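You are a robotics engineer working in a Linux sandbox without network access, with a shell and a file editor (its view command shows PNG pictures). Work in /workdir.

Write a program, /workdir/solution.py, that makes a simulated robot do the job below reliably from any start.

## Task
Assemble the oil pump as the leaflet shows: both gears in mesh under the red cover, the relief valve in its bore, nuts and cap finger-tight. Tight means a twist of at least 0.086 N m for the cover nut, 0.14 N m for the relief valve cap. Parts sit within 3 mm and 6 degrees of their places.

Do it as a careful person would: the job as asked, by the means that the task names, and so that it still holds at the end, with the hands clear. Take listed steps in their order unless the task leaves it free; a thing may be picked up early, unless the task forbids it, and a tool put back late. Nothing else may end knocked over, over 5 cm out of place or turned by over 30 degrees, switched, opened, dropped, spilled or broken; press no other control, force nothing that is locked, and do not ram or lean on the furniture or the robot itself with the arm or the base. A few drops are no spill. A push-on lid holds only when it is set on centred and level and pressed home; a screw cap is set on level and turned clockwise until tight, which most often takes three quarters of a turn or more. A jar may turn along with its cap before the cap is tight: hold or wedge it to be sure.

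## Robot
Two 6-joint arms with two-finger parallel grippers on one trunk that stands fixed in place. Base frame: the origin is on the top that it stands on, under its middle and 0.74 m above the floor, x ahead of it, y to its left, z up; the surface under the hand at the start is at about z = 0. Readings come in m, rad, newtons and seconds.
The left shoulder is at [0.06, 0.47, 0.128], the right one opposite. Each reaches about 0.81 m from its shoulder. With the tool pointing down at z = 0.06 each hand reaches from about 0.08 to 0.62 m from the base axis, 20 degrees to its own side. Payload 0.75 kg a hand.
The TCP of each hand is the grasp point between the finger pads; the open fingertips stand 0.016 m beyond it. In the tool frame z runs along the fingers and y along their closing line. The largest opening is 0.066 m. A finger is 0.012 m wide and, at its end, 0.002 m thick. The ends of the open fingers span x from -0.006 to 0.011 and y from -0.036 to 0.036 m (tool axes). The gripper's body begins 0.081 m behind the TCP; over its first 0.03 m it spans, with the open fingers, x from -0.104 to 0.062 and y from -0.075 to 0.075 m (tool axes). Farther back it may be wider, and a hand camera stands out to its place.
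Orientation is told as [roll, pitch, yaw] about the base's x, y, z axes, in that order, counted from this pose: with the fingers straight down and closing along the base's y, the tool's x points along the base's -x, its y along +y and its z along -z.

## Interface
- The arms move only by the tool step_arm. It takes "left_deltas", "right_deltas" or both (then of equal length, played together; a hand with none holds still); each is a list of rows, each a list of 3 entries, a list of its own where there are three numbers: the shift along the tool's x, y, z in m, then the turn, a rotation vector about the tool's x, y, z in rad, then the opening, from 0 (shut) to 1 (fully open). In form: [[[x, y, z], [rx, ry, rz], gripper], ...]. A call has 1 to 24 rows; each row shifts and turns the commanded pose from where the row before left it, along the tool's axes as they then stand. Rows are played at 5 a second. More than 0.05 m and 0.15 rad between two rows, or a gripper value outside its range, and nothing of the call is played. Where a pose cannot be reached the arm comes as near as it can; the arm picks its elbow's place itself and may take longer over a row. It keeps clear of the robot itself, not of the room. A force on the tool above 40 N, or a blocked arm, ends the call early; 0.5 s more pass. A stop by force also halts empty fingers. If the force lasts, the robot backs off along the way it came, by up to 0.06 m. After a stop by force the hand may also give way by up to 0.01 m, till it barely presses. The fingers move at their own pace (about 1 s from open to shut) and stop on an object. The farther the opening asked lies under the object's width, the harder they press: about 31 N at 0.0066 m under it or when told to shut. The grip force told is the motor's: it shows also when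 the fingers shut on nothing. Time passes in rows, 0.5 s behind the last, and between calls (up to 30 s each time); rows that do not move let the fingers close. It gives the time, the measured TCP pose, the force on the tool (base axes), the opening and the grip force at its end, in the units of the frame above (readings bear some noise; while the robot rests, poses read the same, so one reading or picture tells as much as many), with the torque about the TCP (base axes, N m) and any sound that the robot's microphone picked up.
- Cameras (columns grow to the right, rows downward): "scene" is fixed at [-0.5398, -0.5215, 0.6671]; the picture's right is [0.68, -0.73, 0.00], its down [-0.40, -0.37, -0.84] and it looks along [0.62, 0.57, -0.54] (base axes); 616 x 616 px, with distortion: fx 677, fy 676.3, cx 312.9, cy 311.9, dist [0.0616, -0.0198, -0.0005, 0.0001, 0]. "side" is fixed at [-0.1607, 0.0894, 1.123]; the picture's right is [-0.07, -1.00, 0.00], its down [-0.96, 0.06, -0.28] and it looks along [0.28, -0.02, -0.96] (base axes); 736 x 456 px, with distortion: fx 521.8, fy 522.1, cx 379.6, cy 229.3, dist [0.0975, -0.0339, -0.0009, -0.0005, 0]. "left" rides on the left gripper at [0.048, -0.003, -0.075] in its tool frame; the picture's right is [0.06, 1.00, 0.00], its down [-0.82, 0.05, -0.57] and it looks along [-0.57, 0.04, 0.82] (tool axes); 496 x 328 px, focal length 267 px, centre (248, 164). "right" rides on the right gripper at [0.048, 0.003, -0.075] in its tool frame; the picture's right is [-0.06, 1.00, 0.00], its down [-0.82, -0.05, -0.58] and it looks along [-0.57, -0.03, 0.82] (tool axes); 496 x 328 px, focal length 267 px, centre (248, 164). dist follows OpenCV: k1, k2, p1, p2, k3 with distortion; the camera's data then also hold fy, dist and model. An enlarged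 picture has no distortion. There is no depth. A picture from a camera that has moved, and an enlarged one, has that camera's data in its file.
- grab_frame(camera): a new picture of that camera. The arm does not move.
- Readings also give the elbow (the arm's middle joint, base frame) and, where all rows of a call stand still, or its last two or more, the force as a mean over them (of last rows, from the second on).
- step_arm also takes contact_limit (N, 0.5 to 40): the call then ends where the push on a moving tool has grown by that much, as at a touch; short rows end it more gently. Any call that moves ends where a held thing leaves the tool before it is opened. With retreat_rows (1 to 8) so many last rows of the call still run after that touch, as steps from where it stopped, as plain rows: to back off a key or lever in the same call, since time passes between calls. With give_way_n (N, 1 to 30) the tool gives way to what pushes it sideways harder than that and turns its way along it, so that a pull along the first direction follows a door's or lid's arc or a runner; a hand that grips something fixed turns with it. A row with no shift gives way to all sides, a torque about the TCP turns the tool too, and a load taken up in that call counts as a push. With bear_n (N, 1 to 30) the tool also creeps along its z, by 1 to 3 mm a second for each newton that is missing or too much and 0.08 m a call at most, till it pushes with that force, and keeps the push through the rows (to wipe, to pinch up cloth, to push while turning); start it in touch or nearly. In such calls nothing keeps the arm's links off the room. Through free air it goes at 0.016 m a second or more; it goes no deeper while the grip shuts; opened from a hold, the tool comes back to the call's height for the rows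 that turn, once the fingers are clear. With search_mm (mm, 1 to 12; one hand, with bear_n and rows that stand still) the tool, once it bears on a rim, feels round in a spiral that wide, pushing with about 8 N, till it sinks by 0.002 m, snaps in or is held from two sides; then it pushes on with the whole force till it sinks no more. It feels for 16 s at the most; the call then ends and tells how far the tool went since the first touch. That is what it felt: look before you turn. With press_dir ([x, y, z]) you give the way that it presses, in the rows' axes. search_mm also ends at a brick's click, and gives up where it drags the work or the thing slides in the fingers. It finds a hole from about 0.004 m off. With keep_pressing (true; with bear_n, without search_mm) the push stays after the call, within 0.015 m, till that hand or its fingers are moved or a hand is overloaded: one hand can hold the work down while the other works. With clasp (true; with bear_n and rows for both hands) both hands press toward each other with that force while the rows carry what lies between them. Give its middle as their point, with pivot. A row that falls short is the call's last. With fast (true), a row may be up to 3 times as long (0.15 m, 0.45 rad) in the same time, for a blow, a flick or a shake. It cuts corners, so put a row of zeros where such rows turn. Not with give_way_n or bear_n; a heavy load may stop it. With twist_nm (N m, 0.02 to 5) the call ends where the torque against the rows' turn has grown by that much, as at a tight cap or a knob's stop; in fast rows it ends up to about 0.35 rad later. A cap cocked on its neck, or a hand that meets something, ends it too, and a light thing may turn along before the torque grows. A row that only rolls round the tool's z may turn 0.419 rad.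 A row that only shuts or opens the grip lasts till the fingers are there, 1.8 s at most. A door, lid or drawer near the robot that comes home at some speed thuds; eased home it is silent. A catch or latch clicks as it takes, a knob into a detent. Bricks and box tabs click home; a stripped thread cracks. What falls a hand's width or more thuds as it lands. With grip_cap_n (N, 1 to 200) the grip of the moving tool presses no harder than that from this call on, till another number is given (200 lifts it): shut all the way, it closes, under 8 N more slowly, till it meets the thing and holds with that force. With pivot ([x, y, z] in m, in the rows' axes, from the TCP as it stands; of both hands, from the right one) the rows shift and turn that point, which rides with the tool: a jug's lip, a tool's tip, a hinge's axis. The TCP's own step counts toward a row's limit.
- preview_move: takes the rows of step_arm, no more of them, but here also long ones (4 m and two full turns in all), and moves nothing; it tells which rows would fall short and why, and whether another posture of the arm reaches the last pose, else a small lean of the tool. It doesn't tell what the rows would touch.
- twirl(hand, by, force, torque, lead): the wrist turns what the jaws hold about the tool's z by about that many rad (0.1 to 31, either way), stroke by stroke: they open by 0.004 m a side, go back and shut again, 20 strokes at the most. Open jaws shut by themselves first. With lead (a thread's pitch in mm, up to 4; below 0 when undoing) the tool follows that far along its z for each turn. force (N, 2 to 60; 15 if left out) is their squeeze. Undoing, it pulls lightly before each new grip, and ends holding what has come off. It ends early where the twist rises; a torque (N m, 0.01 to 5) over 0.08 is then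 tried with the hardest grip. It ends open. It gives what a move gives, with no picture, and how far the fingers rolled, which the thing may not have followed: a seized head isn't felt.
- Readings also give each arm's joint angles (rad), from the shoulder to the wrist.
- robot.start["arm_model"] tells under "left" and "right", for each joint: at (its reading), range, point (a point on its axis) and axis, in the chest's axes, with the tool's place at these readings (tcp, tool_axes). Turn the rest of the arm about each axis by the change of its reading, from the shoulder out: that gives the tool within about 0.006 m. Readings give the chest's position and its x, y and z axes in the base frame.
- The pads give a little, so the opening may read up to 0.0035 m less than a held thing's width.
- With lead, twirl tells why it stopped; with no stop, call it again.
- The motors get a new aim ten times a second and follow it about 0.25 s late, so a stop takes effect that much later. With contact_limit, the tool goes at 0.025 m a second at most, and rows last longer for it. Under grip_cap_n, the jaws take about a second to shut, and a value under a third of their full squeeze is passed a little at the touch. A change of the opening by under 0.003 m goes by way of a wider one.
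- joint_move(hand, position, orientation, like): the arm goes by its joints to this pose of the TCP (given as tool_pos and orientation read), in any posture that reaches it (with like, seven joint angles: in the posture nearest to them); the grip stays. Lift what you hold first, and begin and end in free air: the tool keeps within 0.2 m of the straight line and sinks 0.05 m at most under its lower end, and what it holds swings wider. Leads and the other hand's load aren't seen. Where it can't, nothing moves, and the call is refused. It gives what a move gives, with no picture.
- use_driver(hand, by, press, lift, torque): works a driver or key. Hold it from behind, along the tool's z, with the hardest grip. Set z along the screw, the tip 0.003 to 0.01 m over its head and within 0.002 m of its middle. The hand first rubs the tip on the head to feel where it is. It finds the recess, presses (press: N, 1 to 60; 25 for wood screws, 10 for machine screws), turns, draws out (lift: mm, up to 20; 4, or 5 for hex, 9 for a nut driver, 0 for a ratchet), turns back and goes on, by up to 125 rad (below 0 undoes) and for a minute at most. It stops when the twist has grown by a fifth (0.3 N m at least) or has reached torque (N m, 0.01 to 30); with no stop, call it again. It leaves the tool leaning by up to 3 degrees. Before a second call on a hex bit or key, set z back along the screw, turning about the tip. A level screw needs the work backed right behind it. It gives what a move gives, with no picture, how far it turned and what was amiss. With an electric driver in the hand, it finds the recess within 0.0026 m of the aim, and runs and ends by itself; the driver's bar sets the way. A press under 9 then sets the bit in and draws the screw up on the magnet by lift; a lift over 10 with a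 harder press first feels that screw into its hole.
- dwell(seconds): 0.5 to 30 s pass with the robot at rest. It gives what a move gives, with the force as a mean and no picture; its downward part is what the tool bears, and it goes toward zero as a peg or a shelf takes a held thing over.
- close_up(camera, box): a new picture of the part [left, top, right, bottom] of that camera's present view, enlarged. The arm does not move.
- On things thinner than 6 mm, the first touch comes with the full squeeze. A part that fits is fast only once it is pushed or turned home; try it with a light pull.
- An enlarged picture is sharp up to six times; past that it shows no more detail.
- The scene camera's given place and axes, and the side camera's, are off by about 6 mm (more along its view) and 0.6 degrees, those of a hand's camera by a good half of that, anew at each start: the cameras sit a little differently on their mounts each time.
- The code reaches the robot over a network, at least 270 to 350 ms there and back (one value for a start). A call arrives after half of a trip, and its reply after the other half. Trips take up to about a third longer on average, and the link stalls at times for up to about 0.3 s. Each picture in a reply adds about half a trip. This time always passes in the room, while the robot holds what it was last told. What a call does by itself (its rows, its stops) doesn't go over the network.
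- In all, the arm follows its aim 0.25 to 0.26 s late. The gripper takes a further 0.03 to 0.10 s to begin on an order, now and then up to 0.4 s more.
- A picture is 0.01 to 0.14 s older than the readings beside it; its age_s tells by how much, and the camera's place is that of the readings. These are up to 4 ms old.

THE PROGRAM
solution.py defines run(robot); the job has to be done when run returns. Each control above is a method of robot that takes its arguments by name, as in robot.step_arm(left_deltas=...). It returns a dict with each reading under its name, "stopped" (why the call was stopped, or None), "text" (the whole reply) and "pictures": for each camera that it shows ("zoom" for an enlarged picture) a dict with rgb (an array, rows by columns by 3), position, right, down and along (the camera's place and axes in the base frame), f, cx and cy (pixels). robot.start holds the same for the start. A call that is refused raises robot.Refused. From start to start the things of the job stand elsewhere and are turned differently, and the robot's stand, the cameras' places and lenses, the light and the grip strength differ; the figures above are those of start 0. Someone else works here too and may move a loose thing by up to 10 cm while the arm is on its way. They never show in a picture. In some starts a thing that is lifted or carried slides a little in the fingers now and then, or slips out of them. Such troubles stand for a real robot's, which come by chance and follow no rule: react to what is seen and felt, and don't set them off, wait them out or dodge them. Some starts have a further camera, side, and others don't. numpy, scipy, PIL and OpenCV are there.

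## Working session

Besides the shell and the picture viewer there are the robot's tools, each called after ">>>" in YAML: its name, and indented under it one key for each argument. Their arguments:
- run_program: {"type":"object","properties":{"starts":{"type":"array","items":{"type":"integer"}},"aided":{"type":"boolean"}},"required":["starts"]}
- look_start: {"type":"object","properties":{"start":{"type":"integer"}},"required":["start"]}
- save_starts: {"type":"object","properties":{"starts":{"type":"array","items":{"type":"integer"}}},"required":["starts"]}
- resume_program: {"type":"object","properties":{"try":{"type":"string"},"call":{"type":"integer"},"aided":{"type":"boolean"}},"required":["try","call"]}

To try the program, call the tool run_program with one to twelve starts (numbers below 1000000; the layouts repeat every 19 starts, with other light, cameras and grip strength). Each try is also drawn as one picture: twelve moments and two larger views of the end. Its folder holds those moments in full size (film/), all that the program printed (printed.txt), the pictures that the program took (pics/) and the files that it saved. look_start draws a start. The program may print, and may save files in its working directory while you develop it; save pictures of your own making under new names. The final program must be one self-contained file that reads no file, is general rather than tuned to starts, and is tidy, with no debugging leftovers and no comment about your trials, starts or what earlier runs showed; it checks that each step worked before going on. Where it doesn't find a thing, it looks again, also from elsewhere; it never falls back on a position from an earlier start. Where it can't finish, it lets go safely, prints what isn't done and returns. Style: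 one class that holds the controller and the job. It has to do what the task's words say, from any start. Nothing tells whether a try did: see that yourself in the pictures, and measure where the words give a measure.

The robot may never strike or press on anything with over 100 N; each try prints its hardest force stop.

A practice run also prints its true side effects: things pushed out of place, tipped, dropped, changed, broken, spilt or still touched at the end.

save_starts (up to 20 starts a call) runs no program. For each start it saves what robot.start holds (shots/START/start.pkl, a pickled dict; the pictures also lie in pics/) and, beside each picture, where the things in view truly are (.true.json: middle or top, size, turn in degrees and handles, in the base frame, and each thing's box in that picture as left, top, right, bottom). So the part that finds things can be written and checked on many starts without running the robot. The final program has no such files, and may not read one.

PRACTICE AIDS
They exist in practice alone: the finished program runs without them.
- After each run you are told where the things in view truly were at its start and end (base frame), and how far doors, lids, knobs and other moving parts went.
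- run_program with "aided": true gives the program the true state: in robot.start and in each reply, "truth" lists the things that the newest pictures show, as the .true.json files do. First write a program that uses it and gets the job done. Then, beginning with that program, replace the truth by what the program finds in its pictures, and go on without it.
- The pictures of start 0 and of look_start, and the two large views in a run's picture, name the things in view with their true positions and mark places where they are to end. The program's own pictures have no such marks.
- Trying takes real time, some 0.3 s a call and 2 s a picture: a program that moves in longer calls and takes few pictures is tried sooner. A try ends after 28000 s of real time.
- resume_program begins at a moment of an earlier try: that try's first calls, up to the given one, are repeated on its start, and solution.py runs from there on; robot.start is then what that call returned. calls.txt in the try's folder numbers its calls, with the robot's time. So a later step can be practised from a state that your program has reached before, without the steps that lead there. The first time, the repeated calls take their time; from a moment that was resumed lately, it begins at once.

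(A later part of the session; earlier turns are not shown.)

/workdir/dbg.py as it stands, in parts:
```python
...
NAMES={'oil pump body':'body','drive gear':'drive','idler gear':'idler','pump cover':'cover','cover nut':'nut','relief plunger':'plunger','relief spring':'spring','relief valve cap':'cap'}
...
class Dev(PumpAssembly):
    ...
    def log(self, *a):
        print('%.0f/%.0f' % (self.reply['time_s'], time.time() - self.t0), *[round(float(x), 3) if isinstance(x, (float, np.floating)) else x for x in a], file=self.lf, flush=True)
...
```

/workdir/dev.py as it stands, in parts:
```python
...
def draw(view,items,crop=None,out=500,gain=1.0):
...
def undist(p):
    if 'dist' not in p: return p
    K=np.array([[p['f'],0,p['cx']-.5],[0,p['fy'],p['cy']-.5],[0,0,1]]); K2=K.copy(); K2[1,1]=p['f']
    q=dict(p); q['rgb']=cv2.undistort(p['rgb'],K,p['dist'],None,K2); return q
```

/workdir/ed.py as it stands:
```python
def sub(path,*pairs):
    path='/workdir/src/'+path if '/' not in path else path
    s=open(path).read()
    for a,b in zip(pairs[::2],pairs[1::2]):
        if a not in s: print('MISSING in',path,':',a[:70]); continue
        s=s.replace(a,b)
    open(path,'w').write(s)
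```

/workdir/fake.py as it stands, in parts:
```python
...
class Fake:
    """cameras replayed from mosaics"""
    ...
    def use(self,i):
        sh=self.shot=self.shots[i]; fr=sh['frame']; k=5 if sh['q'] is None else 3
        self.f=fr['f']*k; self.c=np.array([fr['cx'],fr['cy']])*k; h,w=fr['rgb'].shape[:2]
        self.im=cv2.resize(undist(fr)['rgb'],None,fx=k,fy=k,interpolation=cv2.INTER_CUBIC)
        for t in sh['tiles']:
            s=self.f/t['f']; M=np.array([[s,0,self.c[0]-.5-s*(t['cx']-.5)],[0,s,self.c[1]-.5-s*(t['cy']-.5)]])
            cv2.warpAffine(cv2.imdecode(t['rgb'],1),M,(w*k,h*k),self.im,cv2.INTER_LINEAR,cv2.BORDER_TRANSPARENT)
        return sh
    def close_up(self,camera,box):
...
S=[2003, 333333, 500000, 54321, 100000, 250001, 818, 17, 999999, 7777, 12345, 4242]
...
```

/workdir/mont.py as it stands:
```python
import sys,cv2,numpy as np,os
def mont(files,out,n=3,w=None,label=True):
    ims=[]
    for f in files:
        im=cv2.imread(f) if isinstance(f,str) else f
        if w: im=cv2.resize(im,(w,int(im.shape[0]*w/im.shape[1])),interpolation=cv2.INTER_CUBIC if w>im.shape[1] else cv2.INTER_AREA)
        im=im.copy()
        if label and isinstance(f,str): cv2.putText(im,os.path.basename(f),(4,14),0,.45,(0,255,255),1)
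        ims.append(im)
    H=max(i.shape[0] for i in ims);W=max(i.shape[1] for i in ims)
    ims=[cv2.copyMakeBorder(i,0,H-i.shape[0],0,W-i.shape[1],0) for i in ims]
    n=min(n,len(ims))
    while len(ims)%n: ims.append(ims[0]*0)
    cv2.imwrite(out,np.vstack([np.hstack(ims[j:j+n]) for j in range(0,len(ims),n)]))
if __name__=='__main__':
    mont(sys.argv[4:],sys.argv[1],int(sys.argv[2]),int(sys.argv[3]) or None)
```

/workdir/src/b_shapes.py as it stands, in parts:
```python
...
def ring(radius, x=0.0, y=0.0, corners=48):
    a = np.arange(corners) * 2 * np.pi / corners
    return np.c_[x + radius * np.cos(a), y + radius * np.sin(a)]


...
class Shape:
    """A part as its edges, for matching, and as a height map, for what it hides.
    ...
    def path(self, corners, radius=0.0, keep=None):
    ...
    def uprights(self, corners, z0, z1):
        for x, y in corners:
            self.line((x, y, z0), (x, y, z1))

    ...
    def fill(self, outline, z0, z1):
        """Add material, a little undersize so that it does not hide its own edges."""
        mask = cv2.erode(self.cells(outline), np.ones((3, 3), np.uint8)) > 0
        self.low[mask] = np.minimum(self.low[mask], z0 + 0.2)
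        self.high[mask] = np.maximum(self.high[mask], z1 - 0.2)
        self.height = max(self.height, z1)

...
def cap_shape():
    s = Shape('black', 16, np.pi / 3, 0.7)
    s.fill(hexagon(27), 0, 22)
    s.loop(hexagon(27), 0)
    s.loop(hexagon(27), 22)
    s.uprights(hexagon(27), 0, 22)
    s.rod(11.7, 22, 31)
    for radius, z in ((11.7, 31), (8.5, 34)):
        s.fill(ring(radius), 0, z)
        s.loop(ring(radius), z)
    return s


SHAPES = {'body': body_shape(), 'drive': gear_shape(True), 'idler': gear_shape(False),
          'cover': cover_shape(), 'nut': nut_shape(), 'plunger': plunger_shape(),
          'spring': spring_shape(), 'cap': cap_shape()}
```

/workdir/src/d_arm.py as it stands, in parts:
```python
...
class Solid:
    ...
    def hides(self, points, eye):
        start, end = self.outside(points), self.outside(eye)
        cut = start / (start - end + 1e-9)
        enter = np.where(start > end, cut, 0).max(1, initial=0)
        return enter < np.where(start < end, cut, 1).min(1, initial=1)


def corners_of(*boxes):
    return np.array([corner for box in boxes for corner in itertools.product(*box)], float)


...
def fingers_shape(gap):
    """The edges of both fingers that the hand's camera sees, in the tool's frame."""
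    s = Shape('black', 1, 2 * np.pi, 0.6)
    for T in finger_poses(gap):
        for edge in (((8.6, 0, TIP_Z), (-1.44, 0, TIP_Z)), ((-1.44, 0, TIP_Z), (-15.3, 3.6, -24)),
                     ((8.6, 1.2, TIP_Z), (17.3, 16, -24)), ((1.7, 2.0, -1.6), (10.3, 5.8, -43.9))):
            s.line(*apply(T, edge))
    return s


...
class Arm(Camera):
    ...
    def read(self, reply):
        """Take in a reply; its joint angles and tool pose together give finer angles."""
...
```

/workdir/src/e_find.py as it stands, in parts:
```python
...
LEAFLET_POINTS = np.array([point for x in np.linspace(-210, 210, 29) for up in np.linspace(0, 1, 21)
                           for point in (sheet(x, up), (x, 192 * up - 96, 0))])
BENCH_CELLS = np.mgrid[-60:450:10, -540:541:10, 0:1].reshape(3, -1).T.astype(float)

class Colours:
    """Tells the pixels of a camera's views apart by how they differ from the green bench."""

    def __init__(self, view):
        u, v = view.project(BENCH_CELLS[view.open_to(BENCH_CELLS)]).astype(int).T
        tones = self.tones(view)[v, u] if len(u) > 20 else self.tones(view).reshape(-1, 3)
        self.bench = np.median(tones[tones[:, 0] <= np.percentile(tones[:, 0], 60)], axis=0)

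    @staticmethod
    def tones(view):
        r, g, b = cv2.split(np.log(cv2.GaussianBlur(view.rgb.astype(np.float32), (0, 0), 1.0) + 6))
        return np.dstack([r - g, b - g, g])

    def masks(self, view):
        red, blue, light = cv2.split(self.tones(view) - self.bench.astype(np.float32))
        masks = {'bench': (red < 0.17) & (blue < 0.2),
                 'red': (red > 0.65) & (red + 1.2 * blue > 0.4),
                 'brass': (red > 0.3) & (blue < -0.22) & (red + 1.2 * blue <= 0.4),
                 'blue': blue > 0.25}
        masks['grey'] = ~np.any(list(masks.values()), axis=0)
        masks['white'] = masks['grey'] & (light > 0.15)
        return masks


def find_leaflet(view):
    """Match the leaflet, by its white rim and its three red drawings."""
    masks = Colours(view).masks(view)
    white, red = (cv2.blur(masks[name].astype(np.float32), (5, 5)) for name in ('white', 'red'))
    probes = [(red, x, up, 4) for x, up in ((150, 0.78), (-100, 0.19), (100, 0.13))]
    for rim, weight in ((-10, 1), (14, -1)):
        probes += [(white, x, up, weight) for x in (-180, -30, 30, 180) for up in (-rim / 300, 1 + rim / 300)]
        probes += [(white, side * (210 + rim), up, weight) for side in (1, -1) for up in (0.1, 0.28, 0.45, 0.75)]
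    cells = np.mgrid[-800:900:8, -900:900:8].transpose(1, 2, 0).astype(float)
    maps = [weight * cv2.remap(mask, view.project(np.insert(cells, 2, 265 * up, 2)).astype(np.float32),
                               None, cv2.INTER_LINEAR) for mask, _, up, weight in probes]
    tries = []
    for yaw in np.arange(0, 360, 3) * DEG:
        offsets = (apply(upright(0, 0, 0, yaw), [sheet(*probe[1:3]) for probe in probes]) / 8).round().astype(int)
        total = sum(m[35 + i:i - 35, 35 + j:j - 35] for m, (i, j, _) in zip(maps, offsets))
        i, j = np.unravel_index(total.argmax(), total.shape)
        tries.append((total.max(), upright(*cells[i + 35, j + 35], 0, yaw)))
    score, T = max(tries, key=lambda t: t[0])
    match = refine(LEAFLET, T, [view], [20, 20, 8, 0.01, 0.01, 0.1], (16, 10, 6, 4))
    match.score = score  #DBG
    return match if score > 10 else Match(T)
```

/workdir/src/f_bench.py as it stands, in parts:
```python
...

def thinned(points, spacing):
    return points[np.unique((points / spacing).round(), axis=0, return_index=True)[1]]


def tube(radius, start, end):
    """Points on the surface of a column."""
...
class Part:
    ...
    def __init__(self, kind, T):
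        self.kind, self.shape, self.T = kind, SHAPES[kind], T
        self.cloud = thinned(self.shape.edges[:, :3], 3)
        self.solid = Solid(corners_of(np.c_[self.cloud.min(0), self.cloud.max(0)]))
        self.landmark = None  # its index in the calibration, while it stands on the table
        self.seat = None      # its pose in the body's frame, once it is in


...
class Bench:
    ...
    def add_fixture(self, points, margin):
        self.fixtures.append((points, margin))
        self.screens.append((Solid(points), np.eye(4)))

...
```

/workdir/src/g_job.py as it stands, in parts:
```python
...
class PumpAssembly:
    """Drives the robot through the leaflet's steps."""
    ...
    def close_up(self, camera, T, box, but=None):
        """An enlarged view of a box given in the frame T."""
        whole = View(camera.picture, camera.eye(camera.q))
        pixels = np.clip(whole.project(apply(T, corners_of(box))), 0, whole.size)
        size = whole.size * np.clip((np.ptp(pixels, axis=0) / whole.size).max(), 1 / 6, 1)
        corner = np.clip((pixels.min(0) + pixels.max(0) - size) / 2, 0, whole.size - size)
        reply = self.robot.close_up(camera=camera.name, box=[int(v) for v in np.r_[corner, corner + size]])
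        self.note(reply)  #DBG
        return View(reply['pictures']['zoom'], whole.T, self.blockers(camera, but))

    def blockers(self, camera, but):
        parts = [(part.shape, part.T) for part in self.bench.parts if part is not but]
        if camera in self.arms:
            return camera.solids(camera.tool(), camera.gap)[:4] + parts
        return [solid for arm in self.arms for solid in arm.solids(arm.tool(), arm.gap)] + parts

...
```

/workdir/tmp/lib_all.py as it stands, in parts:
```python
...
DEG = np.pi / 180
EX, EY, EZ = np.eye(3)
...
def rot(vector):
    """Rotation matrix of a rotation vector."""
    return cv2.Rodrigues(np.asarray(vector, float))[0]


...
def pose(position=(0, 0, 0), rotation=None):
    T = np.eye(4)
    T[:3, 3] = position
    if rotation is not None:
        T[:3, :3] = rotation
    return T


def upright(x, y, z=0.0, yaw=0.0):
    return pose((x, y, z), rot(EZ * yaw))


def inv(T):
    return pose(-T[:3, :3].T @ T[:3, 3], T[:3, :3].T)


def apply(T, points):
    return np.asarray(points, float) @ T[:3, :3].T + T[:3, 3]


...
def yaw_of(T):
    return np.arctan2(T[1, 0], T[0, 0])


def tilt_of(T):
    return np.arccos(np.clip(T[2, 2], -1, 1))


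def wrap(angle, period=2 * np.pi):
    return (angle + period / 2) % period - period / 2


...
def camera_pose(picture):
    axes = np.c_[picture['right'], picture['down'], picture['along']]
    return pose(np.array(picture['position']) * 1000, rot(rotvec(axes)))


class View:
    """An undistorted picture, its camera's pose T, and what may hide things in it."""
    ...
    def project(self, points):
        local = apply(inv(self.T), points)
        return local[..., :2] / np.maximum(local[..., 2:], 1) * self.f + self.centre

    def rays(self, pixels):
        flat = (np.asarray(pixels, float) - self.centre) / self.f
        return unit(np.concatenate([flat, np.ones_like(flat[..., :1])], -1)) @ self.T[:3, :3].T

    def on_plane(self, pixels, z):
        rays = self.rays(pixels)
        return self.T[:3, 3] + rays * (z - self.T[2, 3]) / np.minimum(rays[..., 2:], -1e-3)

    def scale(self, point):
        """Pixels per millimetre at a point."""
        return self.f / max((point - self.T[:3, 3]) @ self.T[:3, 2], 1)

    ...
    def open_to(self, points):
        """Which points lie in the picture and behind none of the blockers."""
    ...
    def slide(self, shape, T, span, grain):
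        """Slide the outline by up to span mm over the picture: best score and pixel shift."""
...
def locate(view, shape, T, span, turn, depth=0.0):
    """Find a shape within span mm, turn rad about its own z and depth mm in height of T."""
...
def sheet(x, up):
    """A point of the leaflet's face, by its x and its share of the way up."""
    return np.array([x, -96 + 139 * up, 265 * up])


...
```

View /workdir/tmp/a.jpg

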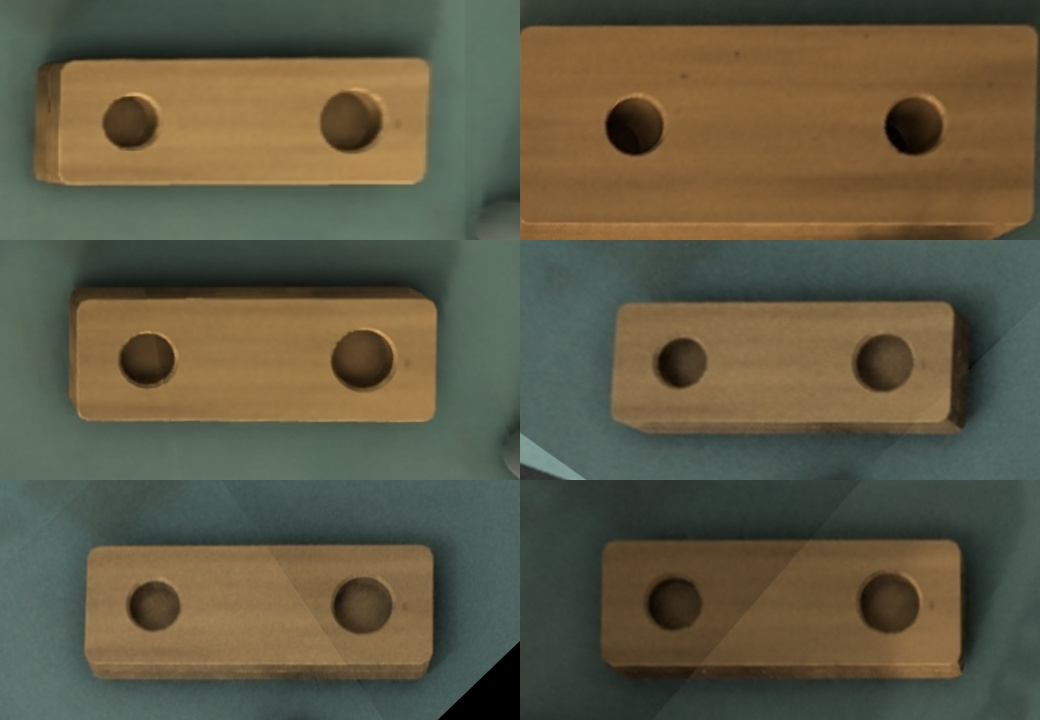

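```bash
cd /workdir && cat > tmp/e.py <<'E'
import sys; sys.path.insert(0,'/workdir')
from ed import sub
sub('b_shapes.py','''SHAPES = {''','''def rack_shape(length, width, height, hole_x):
    s = Shape('brass', length / 2 + 3, np.pi, 1.5)
    outline = ring(1, corners=8)[1::2] * (length, width) / np.sqrt(2)
    s.fill(outline, 0, height)
    s.uprights(outline, 0, height)
    s.loop(outline, 0)
    for loop in (outline, ring(7.3, hole_x), ring(7.3, -hole_x)):
        s.loop(loop, height)
    return s


SHAPES = {''',"""'cap': cap_shape()}""","""'cap': cap_shape(),
          'gear rack': rack_shape(125, 46, 26, 34.5), 'valve rack': rack_shape(85, 29, 15, 25)}
CLOUDS = {kind: shape.edges[np.unique((shape.edges[:, :3] / 3).round(), axis=0, return_index=True)[1], :3]
          for kind, shape in SHAPES.items()}""","Shape('black', 16","Shape('grey', 16")
sub('d_arm.py',"Shape('black', 1,","Shape('grey', 1,")
sub('f_bench.py','''def thinned(points, spacing):
    return points[np.unique((points / spacing).round(), axis=0, return_index=True)[1]]


''','','thinned(self.shape.edges[:, :3], 3)','CLOUDS[kind]')
s=open('/workdir/src/e_find.py').read()
a=s.index('class Colours'); b=s.index('def find_leaflet')
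s=s[:a]+'''def colour_masks(view):
    """Sort the pixels by how they differ from the green bench around them."""
    r, g, b = cv2.split(np.log(cv2.GaussianBlur(view.rgb.astype(np.float32), (0, 0), 1.0) + 6))
    tones = np.dstack([r - g, b - g, g])
    u, v = view.project(BENCH_CELLS[view.open_to(BENCH_CELLS)]).astype(int).T
    samples = tones[v, u] if len(u) > 20 else tones[::8, ::8].reshape(-1, 3)
    tones -= np.median(samples[samples[:, 0] <= np.percentile(samples[:, 0], 40)], axis=0)
    green = cv2.erode(np.float32((tones[..., 0] < 0.15) & (tones[..., 1] < 0.2)), None, iterations=2)
    window = (int(60 * view.scale(view.on_plane(view.size / 2, 0))) + 9,) * 2
    tones -= cv2.blur(tones * green[..., None], window) / (cv2.blur(green, window)[..., None] + 0.01)
    red, blue, light = cv2.split(tones)
    masks = {'red': (red > 0.65) & (red + 1.2 * blue > 0.4),
             'brass': (red > 0.3) & (blue < -0.15) & (red + 1.2 * blue <= 0.4),
             'blue': blue > 0.25,
             'white': (red > 0.15) & (light > 0.15) & (red < 0.65),
             'thing': (red + 0.1 * np.abs(light) > 0.13) | (blue > 0.2)}
    masks['grey'] = masks['thing'] & ~(masks['red'] | masks['brass'] | masks['blue'])
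    return masks


'''+s[b:].replace('Colours(view).masks(view)','colour_masks(view)').rstrip()+'''


# The tilts, in degrees, at which each kind can rest on the bench.
RESTS = {'drive': (0, 44, 90, 112), 'idler': (0, 44, 90), 'plunger': (0, 90), 'spring': (0, 90),
         'nut': (0, 105, 180), 'cap': (0, 90, 180)}


def middle_of(kind, T):
    return apply(T, (CLOUDS[kind].min(0) + CLOUDS[kind].max(0)) / 2)


def resting_poses(kind):
    """The poses in which a part can rest on the bench, with its middle over the origin."""
    shape = SHAPES[kind]
    for tilt in RESTS.get(kind, (0,)):
        period, step = (2 * np.pi, 0.2) if tilt % 180 else (shape.period, min(4 / shape.reach, 0.2))
        for yaw in np.arange(0, period + 0.01, step):
            T = upright(0, 0, 0, yaw) @ pose(rotation=rot(EX * tilt * DEG))
            yield pose(-np.r_[middle_of(kind, T)[:2], apply(T, CLOUDS[kind])[:, 2].min()]) @ T


def blots(view, mask):
    """The patches of a mask that nothing known explains: their middle pixel and area in mm^2."""
    mask = cv2.morphologyEx(np.uint8(mask), cv2.MORPH_OPEN, np.ones((3, 3), np.uint8))
    pixels = np.argwhere(mask[::2, ::2])[:, ::-1] * 2
    points = view.on_plane(pixels, -0.5)
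    keep = ((points > BENCH_CELLS.min(0) - 20) & (points < BENCH_CELLS.max(0) + 20)).all(1)
    keep[keep] = view.open_to(points[keep])
    left = np.zeros_like(mask[::2, ::2])
    left[tuple(pixels[keep].T[::-1] // 2)] = 1
    _, _, stats, middles = cv2.connectedComponentsWithStats(cv2.erode(left, np.ones((2, 2), np.uint8)))
    found = []
    for (*_, width, height, count), pixel in zip(stats[1:], 2 * middles[1:] - 1):
        area = 4 * (count + width + height) / view.scale(view.on_plane(pixel, 10)) ** 2
        if area > 40 and count > 0.25 * width * height:
            found.append((pixel, area))
    return sorted(found, key=lambda blot: -blot[1])


def overlap(view, masks, shape, T):
    """How well a shape at T covers the pixels of its colour and leaves the bench bare round it."""
    corners = view.project(apply(T, shape.edges[::5, :3]))
    step = int(np.ptp(corners, axis=0).max() / 40) + 1
    left, top = np.maximum(corners.min(0) - 7 * step, 0).astype(int)
    right, bottom = np.minimum(corners.max(0) + 7 * step, view.size).astype(int)
    if right <= left or bottom <= top:
        return 0.0
    v, u = np.mgrid[top:bottom:step, left:right:step]
    eye = view.T[:3, 3]
    points = eye + view.rays(np.c_[u.ravel(), v.ravel()]) * np.linalg.norm(apply(T, EZ * shape.height / 2) - eye)
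    seen = view.open_to(points).reshape(u.shape)
    inside = shape.hides(apply(inv(T), 2 * points - eye), apply(inv(T), eye)).reshape(u.shape)
    away = cv2.distanceTransform(np.uint8(~inside), cv2.DIST_L2, 3)
    rim, filled = seen & (away > 1.5) & (away < 6), (masks['thing'][v, u] * 1.0 + masks[shape.colour][v, u]) / 2
    if (seen & inside).sum() <= 0.6 * inside.sum() or not rim.any():
        return 0.0
    return filled[seen & inside].mean() - masks[shape.colour][v, u][rim].mean()


def recognise(view, ray, kinds):
    """Which of these kinds best explains the thing along a ray: its merit, kind and match."""
    masks, eye, results = colour_masks(view), view.T[:3, 3], []
    for kind in kinds:
        shape, tries = SHAPES[kind], []
        for T in resting_poses(kind):
            height = middle_of(kind, T)[2]
            pixel = view.project(eye + 100 * ray)
            place = view.on_plane(pixel, height)
            score, shift = view.slide(shape, upright(*place[:2]) @ T, 6 + shape.reach / 2, 0.4 + shape.reach / 60)
            tries.append((score, upright(*view.on_plane(pixel + shift, height)[:2]) @ T))
        for _, same_tilt in itertools.groupby(tries, key=lambda t: round(tilt_of(t[1]), 2)):
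            score, T = max(same_tilt, key=lambda t: t[0])
            match = locate(view, shape, T, 3, 0)
            o = overlap(view, masks, shape, match.T)  #DBG
            match.parts = score, match.share, o  #DBG
            results.append((score + match.share + overlap(view, masks, shape, match.T), kind, match))
    recognise.results = results  #DBG
    return max(results, key=lambda result: result[0])


'''
open('/workdir/src/e_find.py','w').write(s)
sub('g_job.py','''        pixels = np.clip(whole.project(apply(T, corners_of(box))), 0, whole.size)
''','''        flat = np.clip((whole.project(apply(T, corners_of(box))) - whole.centre) / whole.f, -1, 1)
        flat *= 1 + camera.picture.get('dist', [0])[0] * (flat ** 2).sum(1, keepdims=True)
        pixels = np.clip(flat * whole.f + whole.centre, 0, whole.size)
''','''        parts = [(part.shape, part.T) for part in self.bench.parts if part is not but]
''','''        parts = self.bench.screens + [(part.shape, part.T) for part in self.bench.parts if part is not but]
''')
E
python3 tmp/e.py
cat > t10.py <<'E'
from fake import *
AREAS={'body':9000,'cover':4600,'gear rack':6000,'valve rack':2600,'drive':1300,'idler':1100,'cap':800,'nut':280,'plunger':230,'spring':250}
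rows=[]
for s in S[int(sys.argv[1])::2]:
    r=Fake(s); j=PumpAssembly(r); j.note=lambda r:0
    p=undist(r.start['pictures']['side']); j.bench.add_fixture(apply(find_leaflet(View(p,camera_pose(p))).T,LEAFLET_POINTS),25)
    for i in range(min(len(r.shots),4)):
        sh=r.use(i); [a.read(sh['reply']) for a in j.arms]; cam=[c for c in j.arms+j.watchers if c.name==sh['name']][0]; t0=time.time(); n=0; done=[]
        for ys in (((-540,-110),(-215,215),(110,540)) if i<2 else ((-2540,2540),)):
            v=j.close_up(cam,np.eye(4),((-50,420) if i<2 else (-2000,2000),ys,(0,))); M=colour_masks(v)
            for c in('red','brass','blue','grey'):
                for px,area in blots(v,M[c]):
                    kinds=[k for k in SHAPES if SHAPES[k].colour==c and .2<area/AREAS[k]<2.5]
                    P=v.on_plane(px,15)
                    if not kinds or any(np.linalg.norm(P-d)<5 for d in done): continue
                    done.append(P); R=max(SHAPES[k].reach for k in kinds)+35
                    z=j.close_up(cam,pose(P),((-R,R),(-R,R),(0,))); merit,k,m=recognise(z,v.rays(px),kinds); n+=1
                    P=z.on_plane(z.project(middle_of(k,m.T)),SHAPES[k].height/2)
                    t=min(r.truth,key=lambda t:np.linalg.norm(np.array(t['centre'][:2])*1000-P[:2])-35*(NAMES[t['name']]==k)); d=np.linalg.norm(np.array(t['centre'][:2])*1000-P[:2])
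                    ok='rack' in k or NAMES[t['name']]==k and d<(35 if i<2 else 70) and abs(tilt_of(m.T)/DEG-t['tilt'])<15 and (k not in('body','cover') or abs(wrap(yaw_of(m.T)-t['yaw']*DEG))<.2)
                    sec=sorted(recognise.results,key=lambda x:-x[0])[1:2]
                    rows.append((s,i,k,ok,merit,m.parts,area,round(tilt_of(m.T)/DEG),[(round(x[0],2),x[1],round(tilt_of(x[2].T)/DEG)) for x in sec],draw(z,[(SHAPES[k],m.T)],15,150)))
        print(s,sh['name'],n,round(time.time()-t0,1),sorted(x[2] for x in rows if x[:2]==(s,i) and x[3]),flush=True)
pickle.dump(rows,open(f'tmp/det{sys.argv[1]}.pkl','wb'))
E
export OMP_NUM_THREADS=1 OPENBLAS_NUM_THREADS=1; (timeout 570 python3 t10.py 0 > tmp/o0 2>&1 &  timeout 570 python3 t10.py 1 > tmp/o1 2>&1; wait); cat tmp/o0 tmp/o1 | sed "s/'//g"
```

```text
2003 side 19 22.3 [body, cap, cover, drive, gear rack, gear rack, idler, nut, nut, plunger, spring, valve rack]
2003 scene 14 16.3 [body, cover, gear rack, idler, nut, plunger]
2003 left 7 6.0 [body, cap, idler, nut, spring]
2003 right 9 10.4 [cover, drive, gear rack, idler, plunger]
500000 side 22 30.5 [body, body, cap, cover, gear rack, idler, nut, plunger, plunger, spring, valve rack, valve rack]
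500000 scene 20 21.2 [body, body, cover, cover, gear rack, idler, idler, nut, nut, plunger, spring, valve rack, valve rack]
500000 right 10 8.0 [cap, nut, nut, plunger, valve rack, valve rack]
500000 left 10 11.2 [body, cover, gear rack, idler]
100000 side 21 29.5 [body, body, cover, drive, gear rack, idler, nut, nut, plunger, spring, valve rack]
100000 scene 12 11.9 [body, cap, cover, drive, gear rack, nut, nut, plunger, spring, valve rack]
100000 right 8 10.8 [body, cap, nut, plunger, spring, valve rack]
100000 left 8 7.0 [cover, gear rack, idler]
818 side 24 25.9 [body, cover, drive, gear rack, idler, nut, plunger, spring, valve rack, valve rack]
818 scene 15 14.6 [body, cap, cover, drive, gear rack, idler, nut, nut, plunger, spring, valve rack, valve rack]
818 left 4 6.8 [drive, gear rack, idler]
818 right 14 7.8 [nut, nut, plunger, spring, valve rack]
999999 side 21 24.8 [body, body, cover, cover, gear rack, gear rack, idler, plunger, spring, valve rack]
999999 scene 24 27.4 [body, body, cap, cover, gear rack, idler, nut, nut, nut, plunger, spring, valve rack]
999999 left 6 3.8 [body, cover, gear rack, idler]
999999 right 13 5.8 [nut, nut, plunger, spring, valve rack]
12345 side 18 29.7 [body, cap, cover, drive, gear rack, idler, nut, nut, plunger, spring, valve rack]
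12345 scene 19 22.8 [body, body, cap, cover, cover, drive, gear rack, idler, nut, nut, plunger, spring, valve rack]
12345 left 7 7.5 [cover, gear rack, idler]
12345 right 7 4.8 [body, cap, nut, plunger, spring, valve rack]
333333 side 22 26.8 [body, cap, cover, drive, drive, gear rack, idler, idler, nut, nut, plunger, spring, valve rack]
333333 scene 15 14.4 [body, cap, cover, gear rack, gear rack, idler, nut, plunger]
333333 right 9 4.2 [body, cover, idler]
333333 left 9 7.5 [cap, nut, plunger, valve rack]
54321 side 17 19.7 [body, body, cover, drive, gear rack, idler, nut, plunger, valve rack]
54321 scene 17 17.3 [body, cap, cover, cover, gear rack, nut, nut, plunger, spring, valve rack]
54321 right 11 9.0 [body, cap, nut, nut, spring, valve rack, valve rack]
54321 left 8 8.2 [cover, gear rack, idler]
250001 side 29 33.9 [body, cap, cover, drive, gear rack, idler, idler, nut, nut, plunger, spring, valve rack, valve rack]
250001 scene 21 27.0 [body, body, cover, drive, gear rack, idler, idler, nut, nut, plunger, spring, valve rack, valve rack]
250001 right 15 10.7 [body, gear rack, nut, nut, plunger, spring, valve rack]
250001 left 6 7.9 [body, cover, gear rack, idler]
17 side 22 26.2 [body, cap, cover, drive, gear rack, idler, nut, nut, plunger, spring, valve rack]
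17 scene 16 26.3 [body, cap, cover, gear rack, idler, nut, plunger, spring, valve rack]
17 left 5 5.1 [cover, drive, gear rack, idler]
17 right 9 7.6 [body, cap, nut, nut, plunger, plunger, valve rack]
7777 side 25 37.3 [body, body, cap, cover, drive, gear rack, idler, idler, nut, nut, plunger, spring, valve rack]
7777 scene 17 20.4 [body, body, cap, gear rack, idler, nut, nut, spring, valve rack, valve rack]
7777 right 14 12.1 [body, cap, nut, nut, plunger, spring, valve rack]
7777 left 7 8.8 [cover, gear rack, idler]
4242 side 18 22.6 [body, cover, drive, gear rack, idler, nut, nut, plunger, spring, valve rack, valve rack]
4242 scene 19 26.8 [body, body, cap, drive, gear rack, idler, nut, plunger, spring, valve rack, valve rack]
4242 right 7 5.9 [plunger, valve rack]
4242 left 6 7.6 [body, cover, drive, gear rack, idler]
```

```bash
cd /workdir && cat > t11.py <<'E'
from dev import *
rows=sum((pickle.load(open(f'tmp/det{i}.pkl','rb')) for i in(0,1)),[])
for k in SHAPES:
    g=np.array([x[4] for x in rows if x[2]==k and x[3]]); b=sorted([x[4] for x in rows if x[2]==k and not x[3]])[::-1]
    print(k,len(g),np.percentile(g,[0,10,25,50,90]),np.median([x[5] for x in rows if x[2]==k and x[3]],0),'area',np.percentile([x[6] for x in rows if x[2]==k and x[3]],[5,50,95]).round(),'bad',len(b),np.array(b[:6]))
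def tile(x):
    im=np.zeros((190,160,3),'u1'); im[:x[9].shape[0],:x[9].shape[1]]=x[9]
    for n,t in enumerate((f'{x[0]}/{x[1]} {x[2]}{x[7]}','%.2f: %.2f %.2f %.2f'%(x[4],*x[5]),str(x[8]))): cv2.putText(im,t,(0,161+13*n),0,.38,(0,255,0) if x[3] else (0,200,255),1)
    return im
bad=sorted([x for x in rows if not x[3]],key=lambda x:-x[4])[:30]; good=sorted([x for x in rows if x[3] and 'rack' not in x[2]],key=lambda x:x[4])[:30]
mont([tile(x) for x in bad+good],'tmp/a.jpg',10)
E
python3 t11.py
```

```text
body 47 [1.49 2.1  2.18 2.23 2.3 ] [0.42 0.83 0.98] area [ 4313. 10047. 11121.] bad 36 [1.82 1.53 0.94 0.87 0.62 0.59]
drive 20 [1.91 2.   2.01 2.07 2.12] [0.36 0.8  0.94] area [ 856. 1218. 1778.] bad 29 [1.33 1.22 1.16 1.04 1.   1.  ]
idler 40 [1.05 1.95 1.99 2.04 2.15] [0.34 0.74 0.96] area [ 377. 1212. 1673.] bad 18 [1.95 1.91 1.89 1.86 1.78 1.4 ]
cover 37 [1.26 2.28 2.35 2.39 2.46] [0.5  0.89 0.99] area [2832. 4617. 5172.] bad 1 [0.74]
nut 58 [1.71 2.16 2.26 2.3  2.39] [0.51 0.87 0.93] area [106. 191. 255.] bad 7 [2.66 2.59 2.56 2.55 0.92 0.79]
plunger 36 [1.4  1.61 1.69 1.82 2.13] [0.42 0.81 0.64] area [ 74. 147. 196.] bad 139 [2.05 2.03 2.03 1.9  1.87 1.84]
spring 29 [1.89 2.13 2.32 2.41 2.48] [0.58 0.91 0.92] area [149. 234. 313.] bad 0 []
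cap 24 [1.98 2.02 2.1  2.17 2.27] [0.43 0.86 0.88] area [652. 797. 925.] bad 72 [2.35 2.29 2.28 2.26 2.25 2.19]
gear rack 39 [0.42 2.12 2.17 2.21 2.31] [0.48 0.73 0.99] area [3412. 6835. 7405.] bad 0 []
valve rack 44 [0.96 1.43 2.02 2.17 2.29] [0.42 0.71 0.99] area [ 870. 2786. 3109.] bad 0 []
```

View /workdir/tmp/a.jpg

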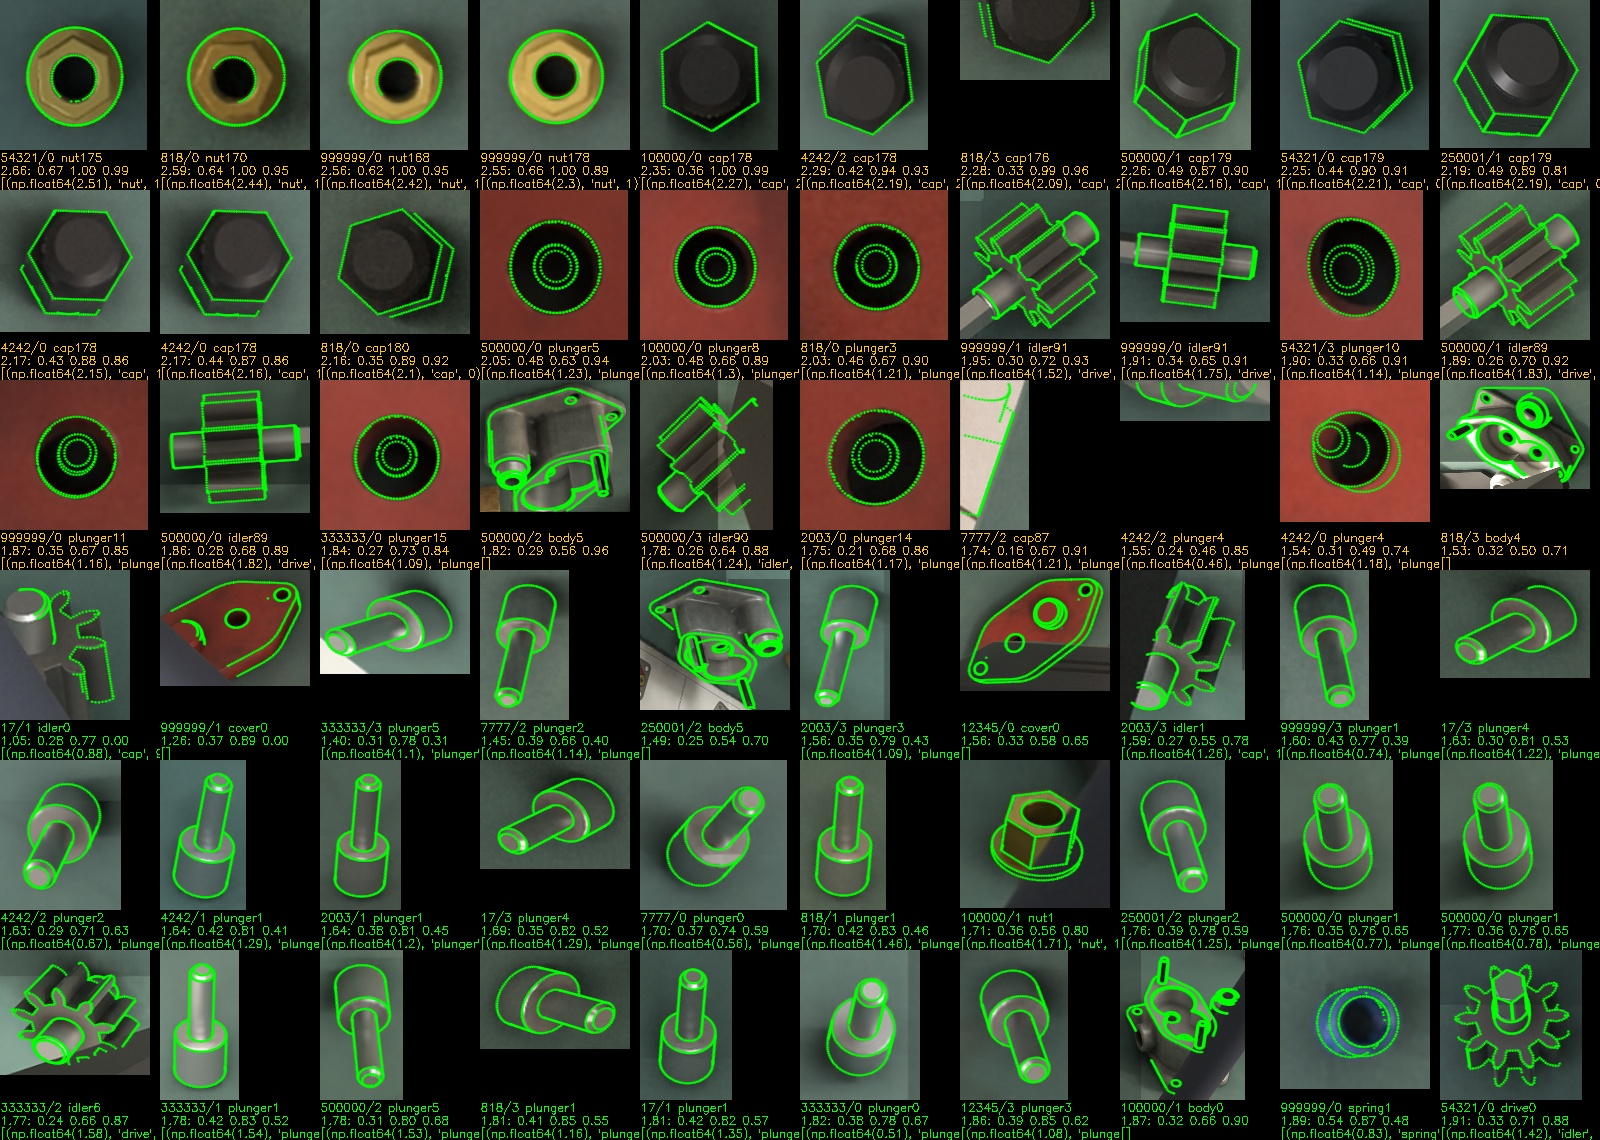

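```bash
cd /workdir && ls tmp | head -60; cat > t8.py <<'E'
from fake import *
r=Fake(12345); sh=r.use(1); v=View(dict(rgb=r.im,f=r.f,cx=r.c[0],cy=r.c[1]),camera_pose(sh['frame']))
p=undist(sh['frame']); T=find_leaflet(View(p,v.T)).T
g=np.array([[sheet(x,u) for x in np.linspace(-210,210,1260)] for u in np.linspace(.92,.3,560)])
cv2.imwrite('tmp/a.jpg',cv2.remap(v.rgb,v.project(apply(T,g)).astype('f4'),None,2)[:,:,::-1])
E
python3 t8.py
```

```text
a.jpg
a.png
b.jpg
det0.pkl
det1.pkl
e.py
fits_fixed.pkl
fits_hand.pkl
lib_all.py
o0
o1
scene0.jpg
scene1.jpg
side0.jpg
side1.jpg
```

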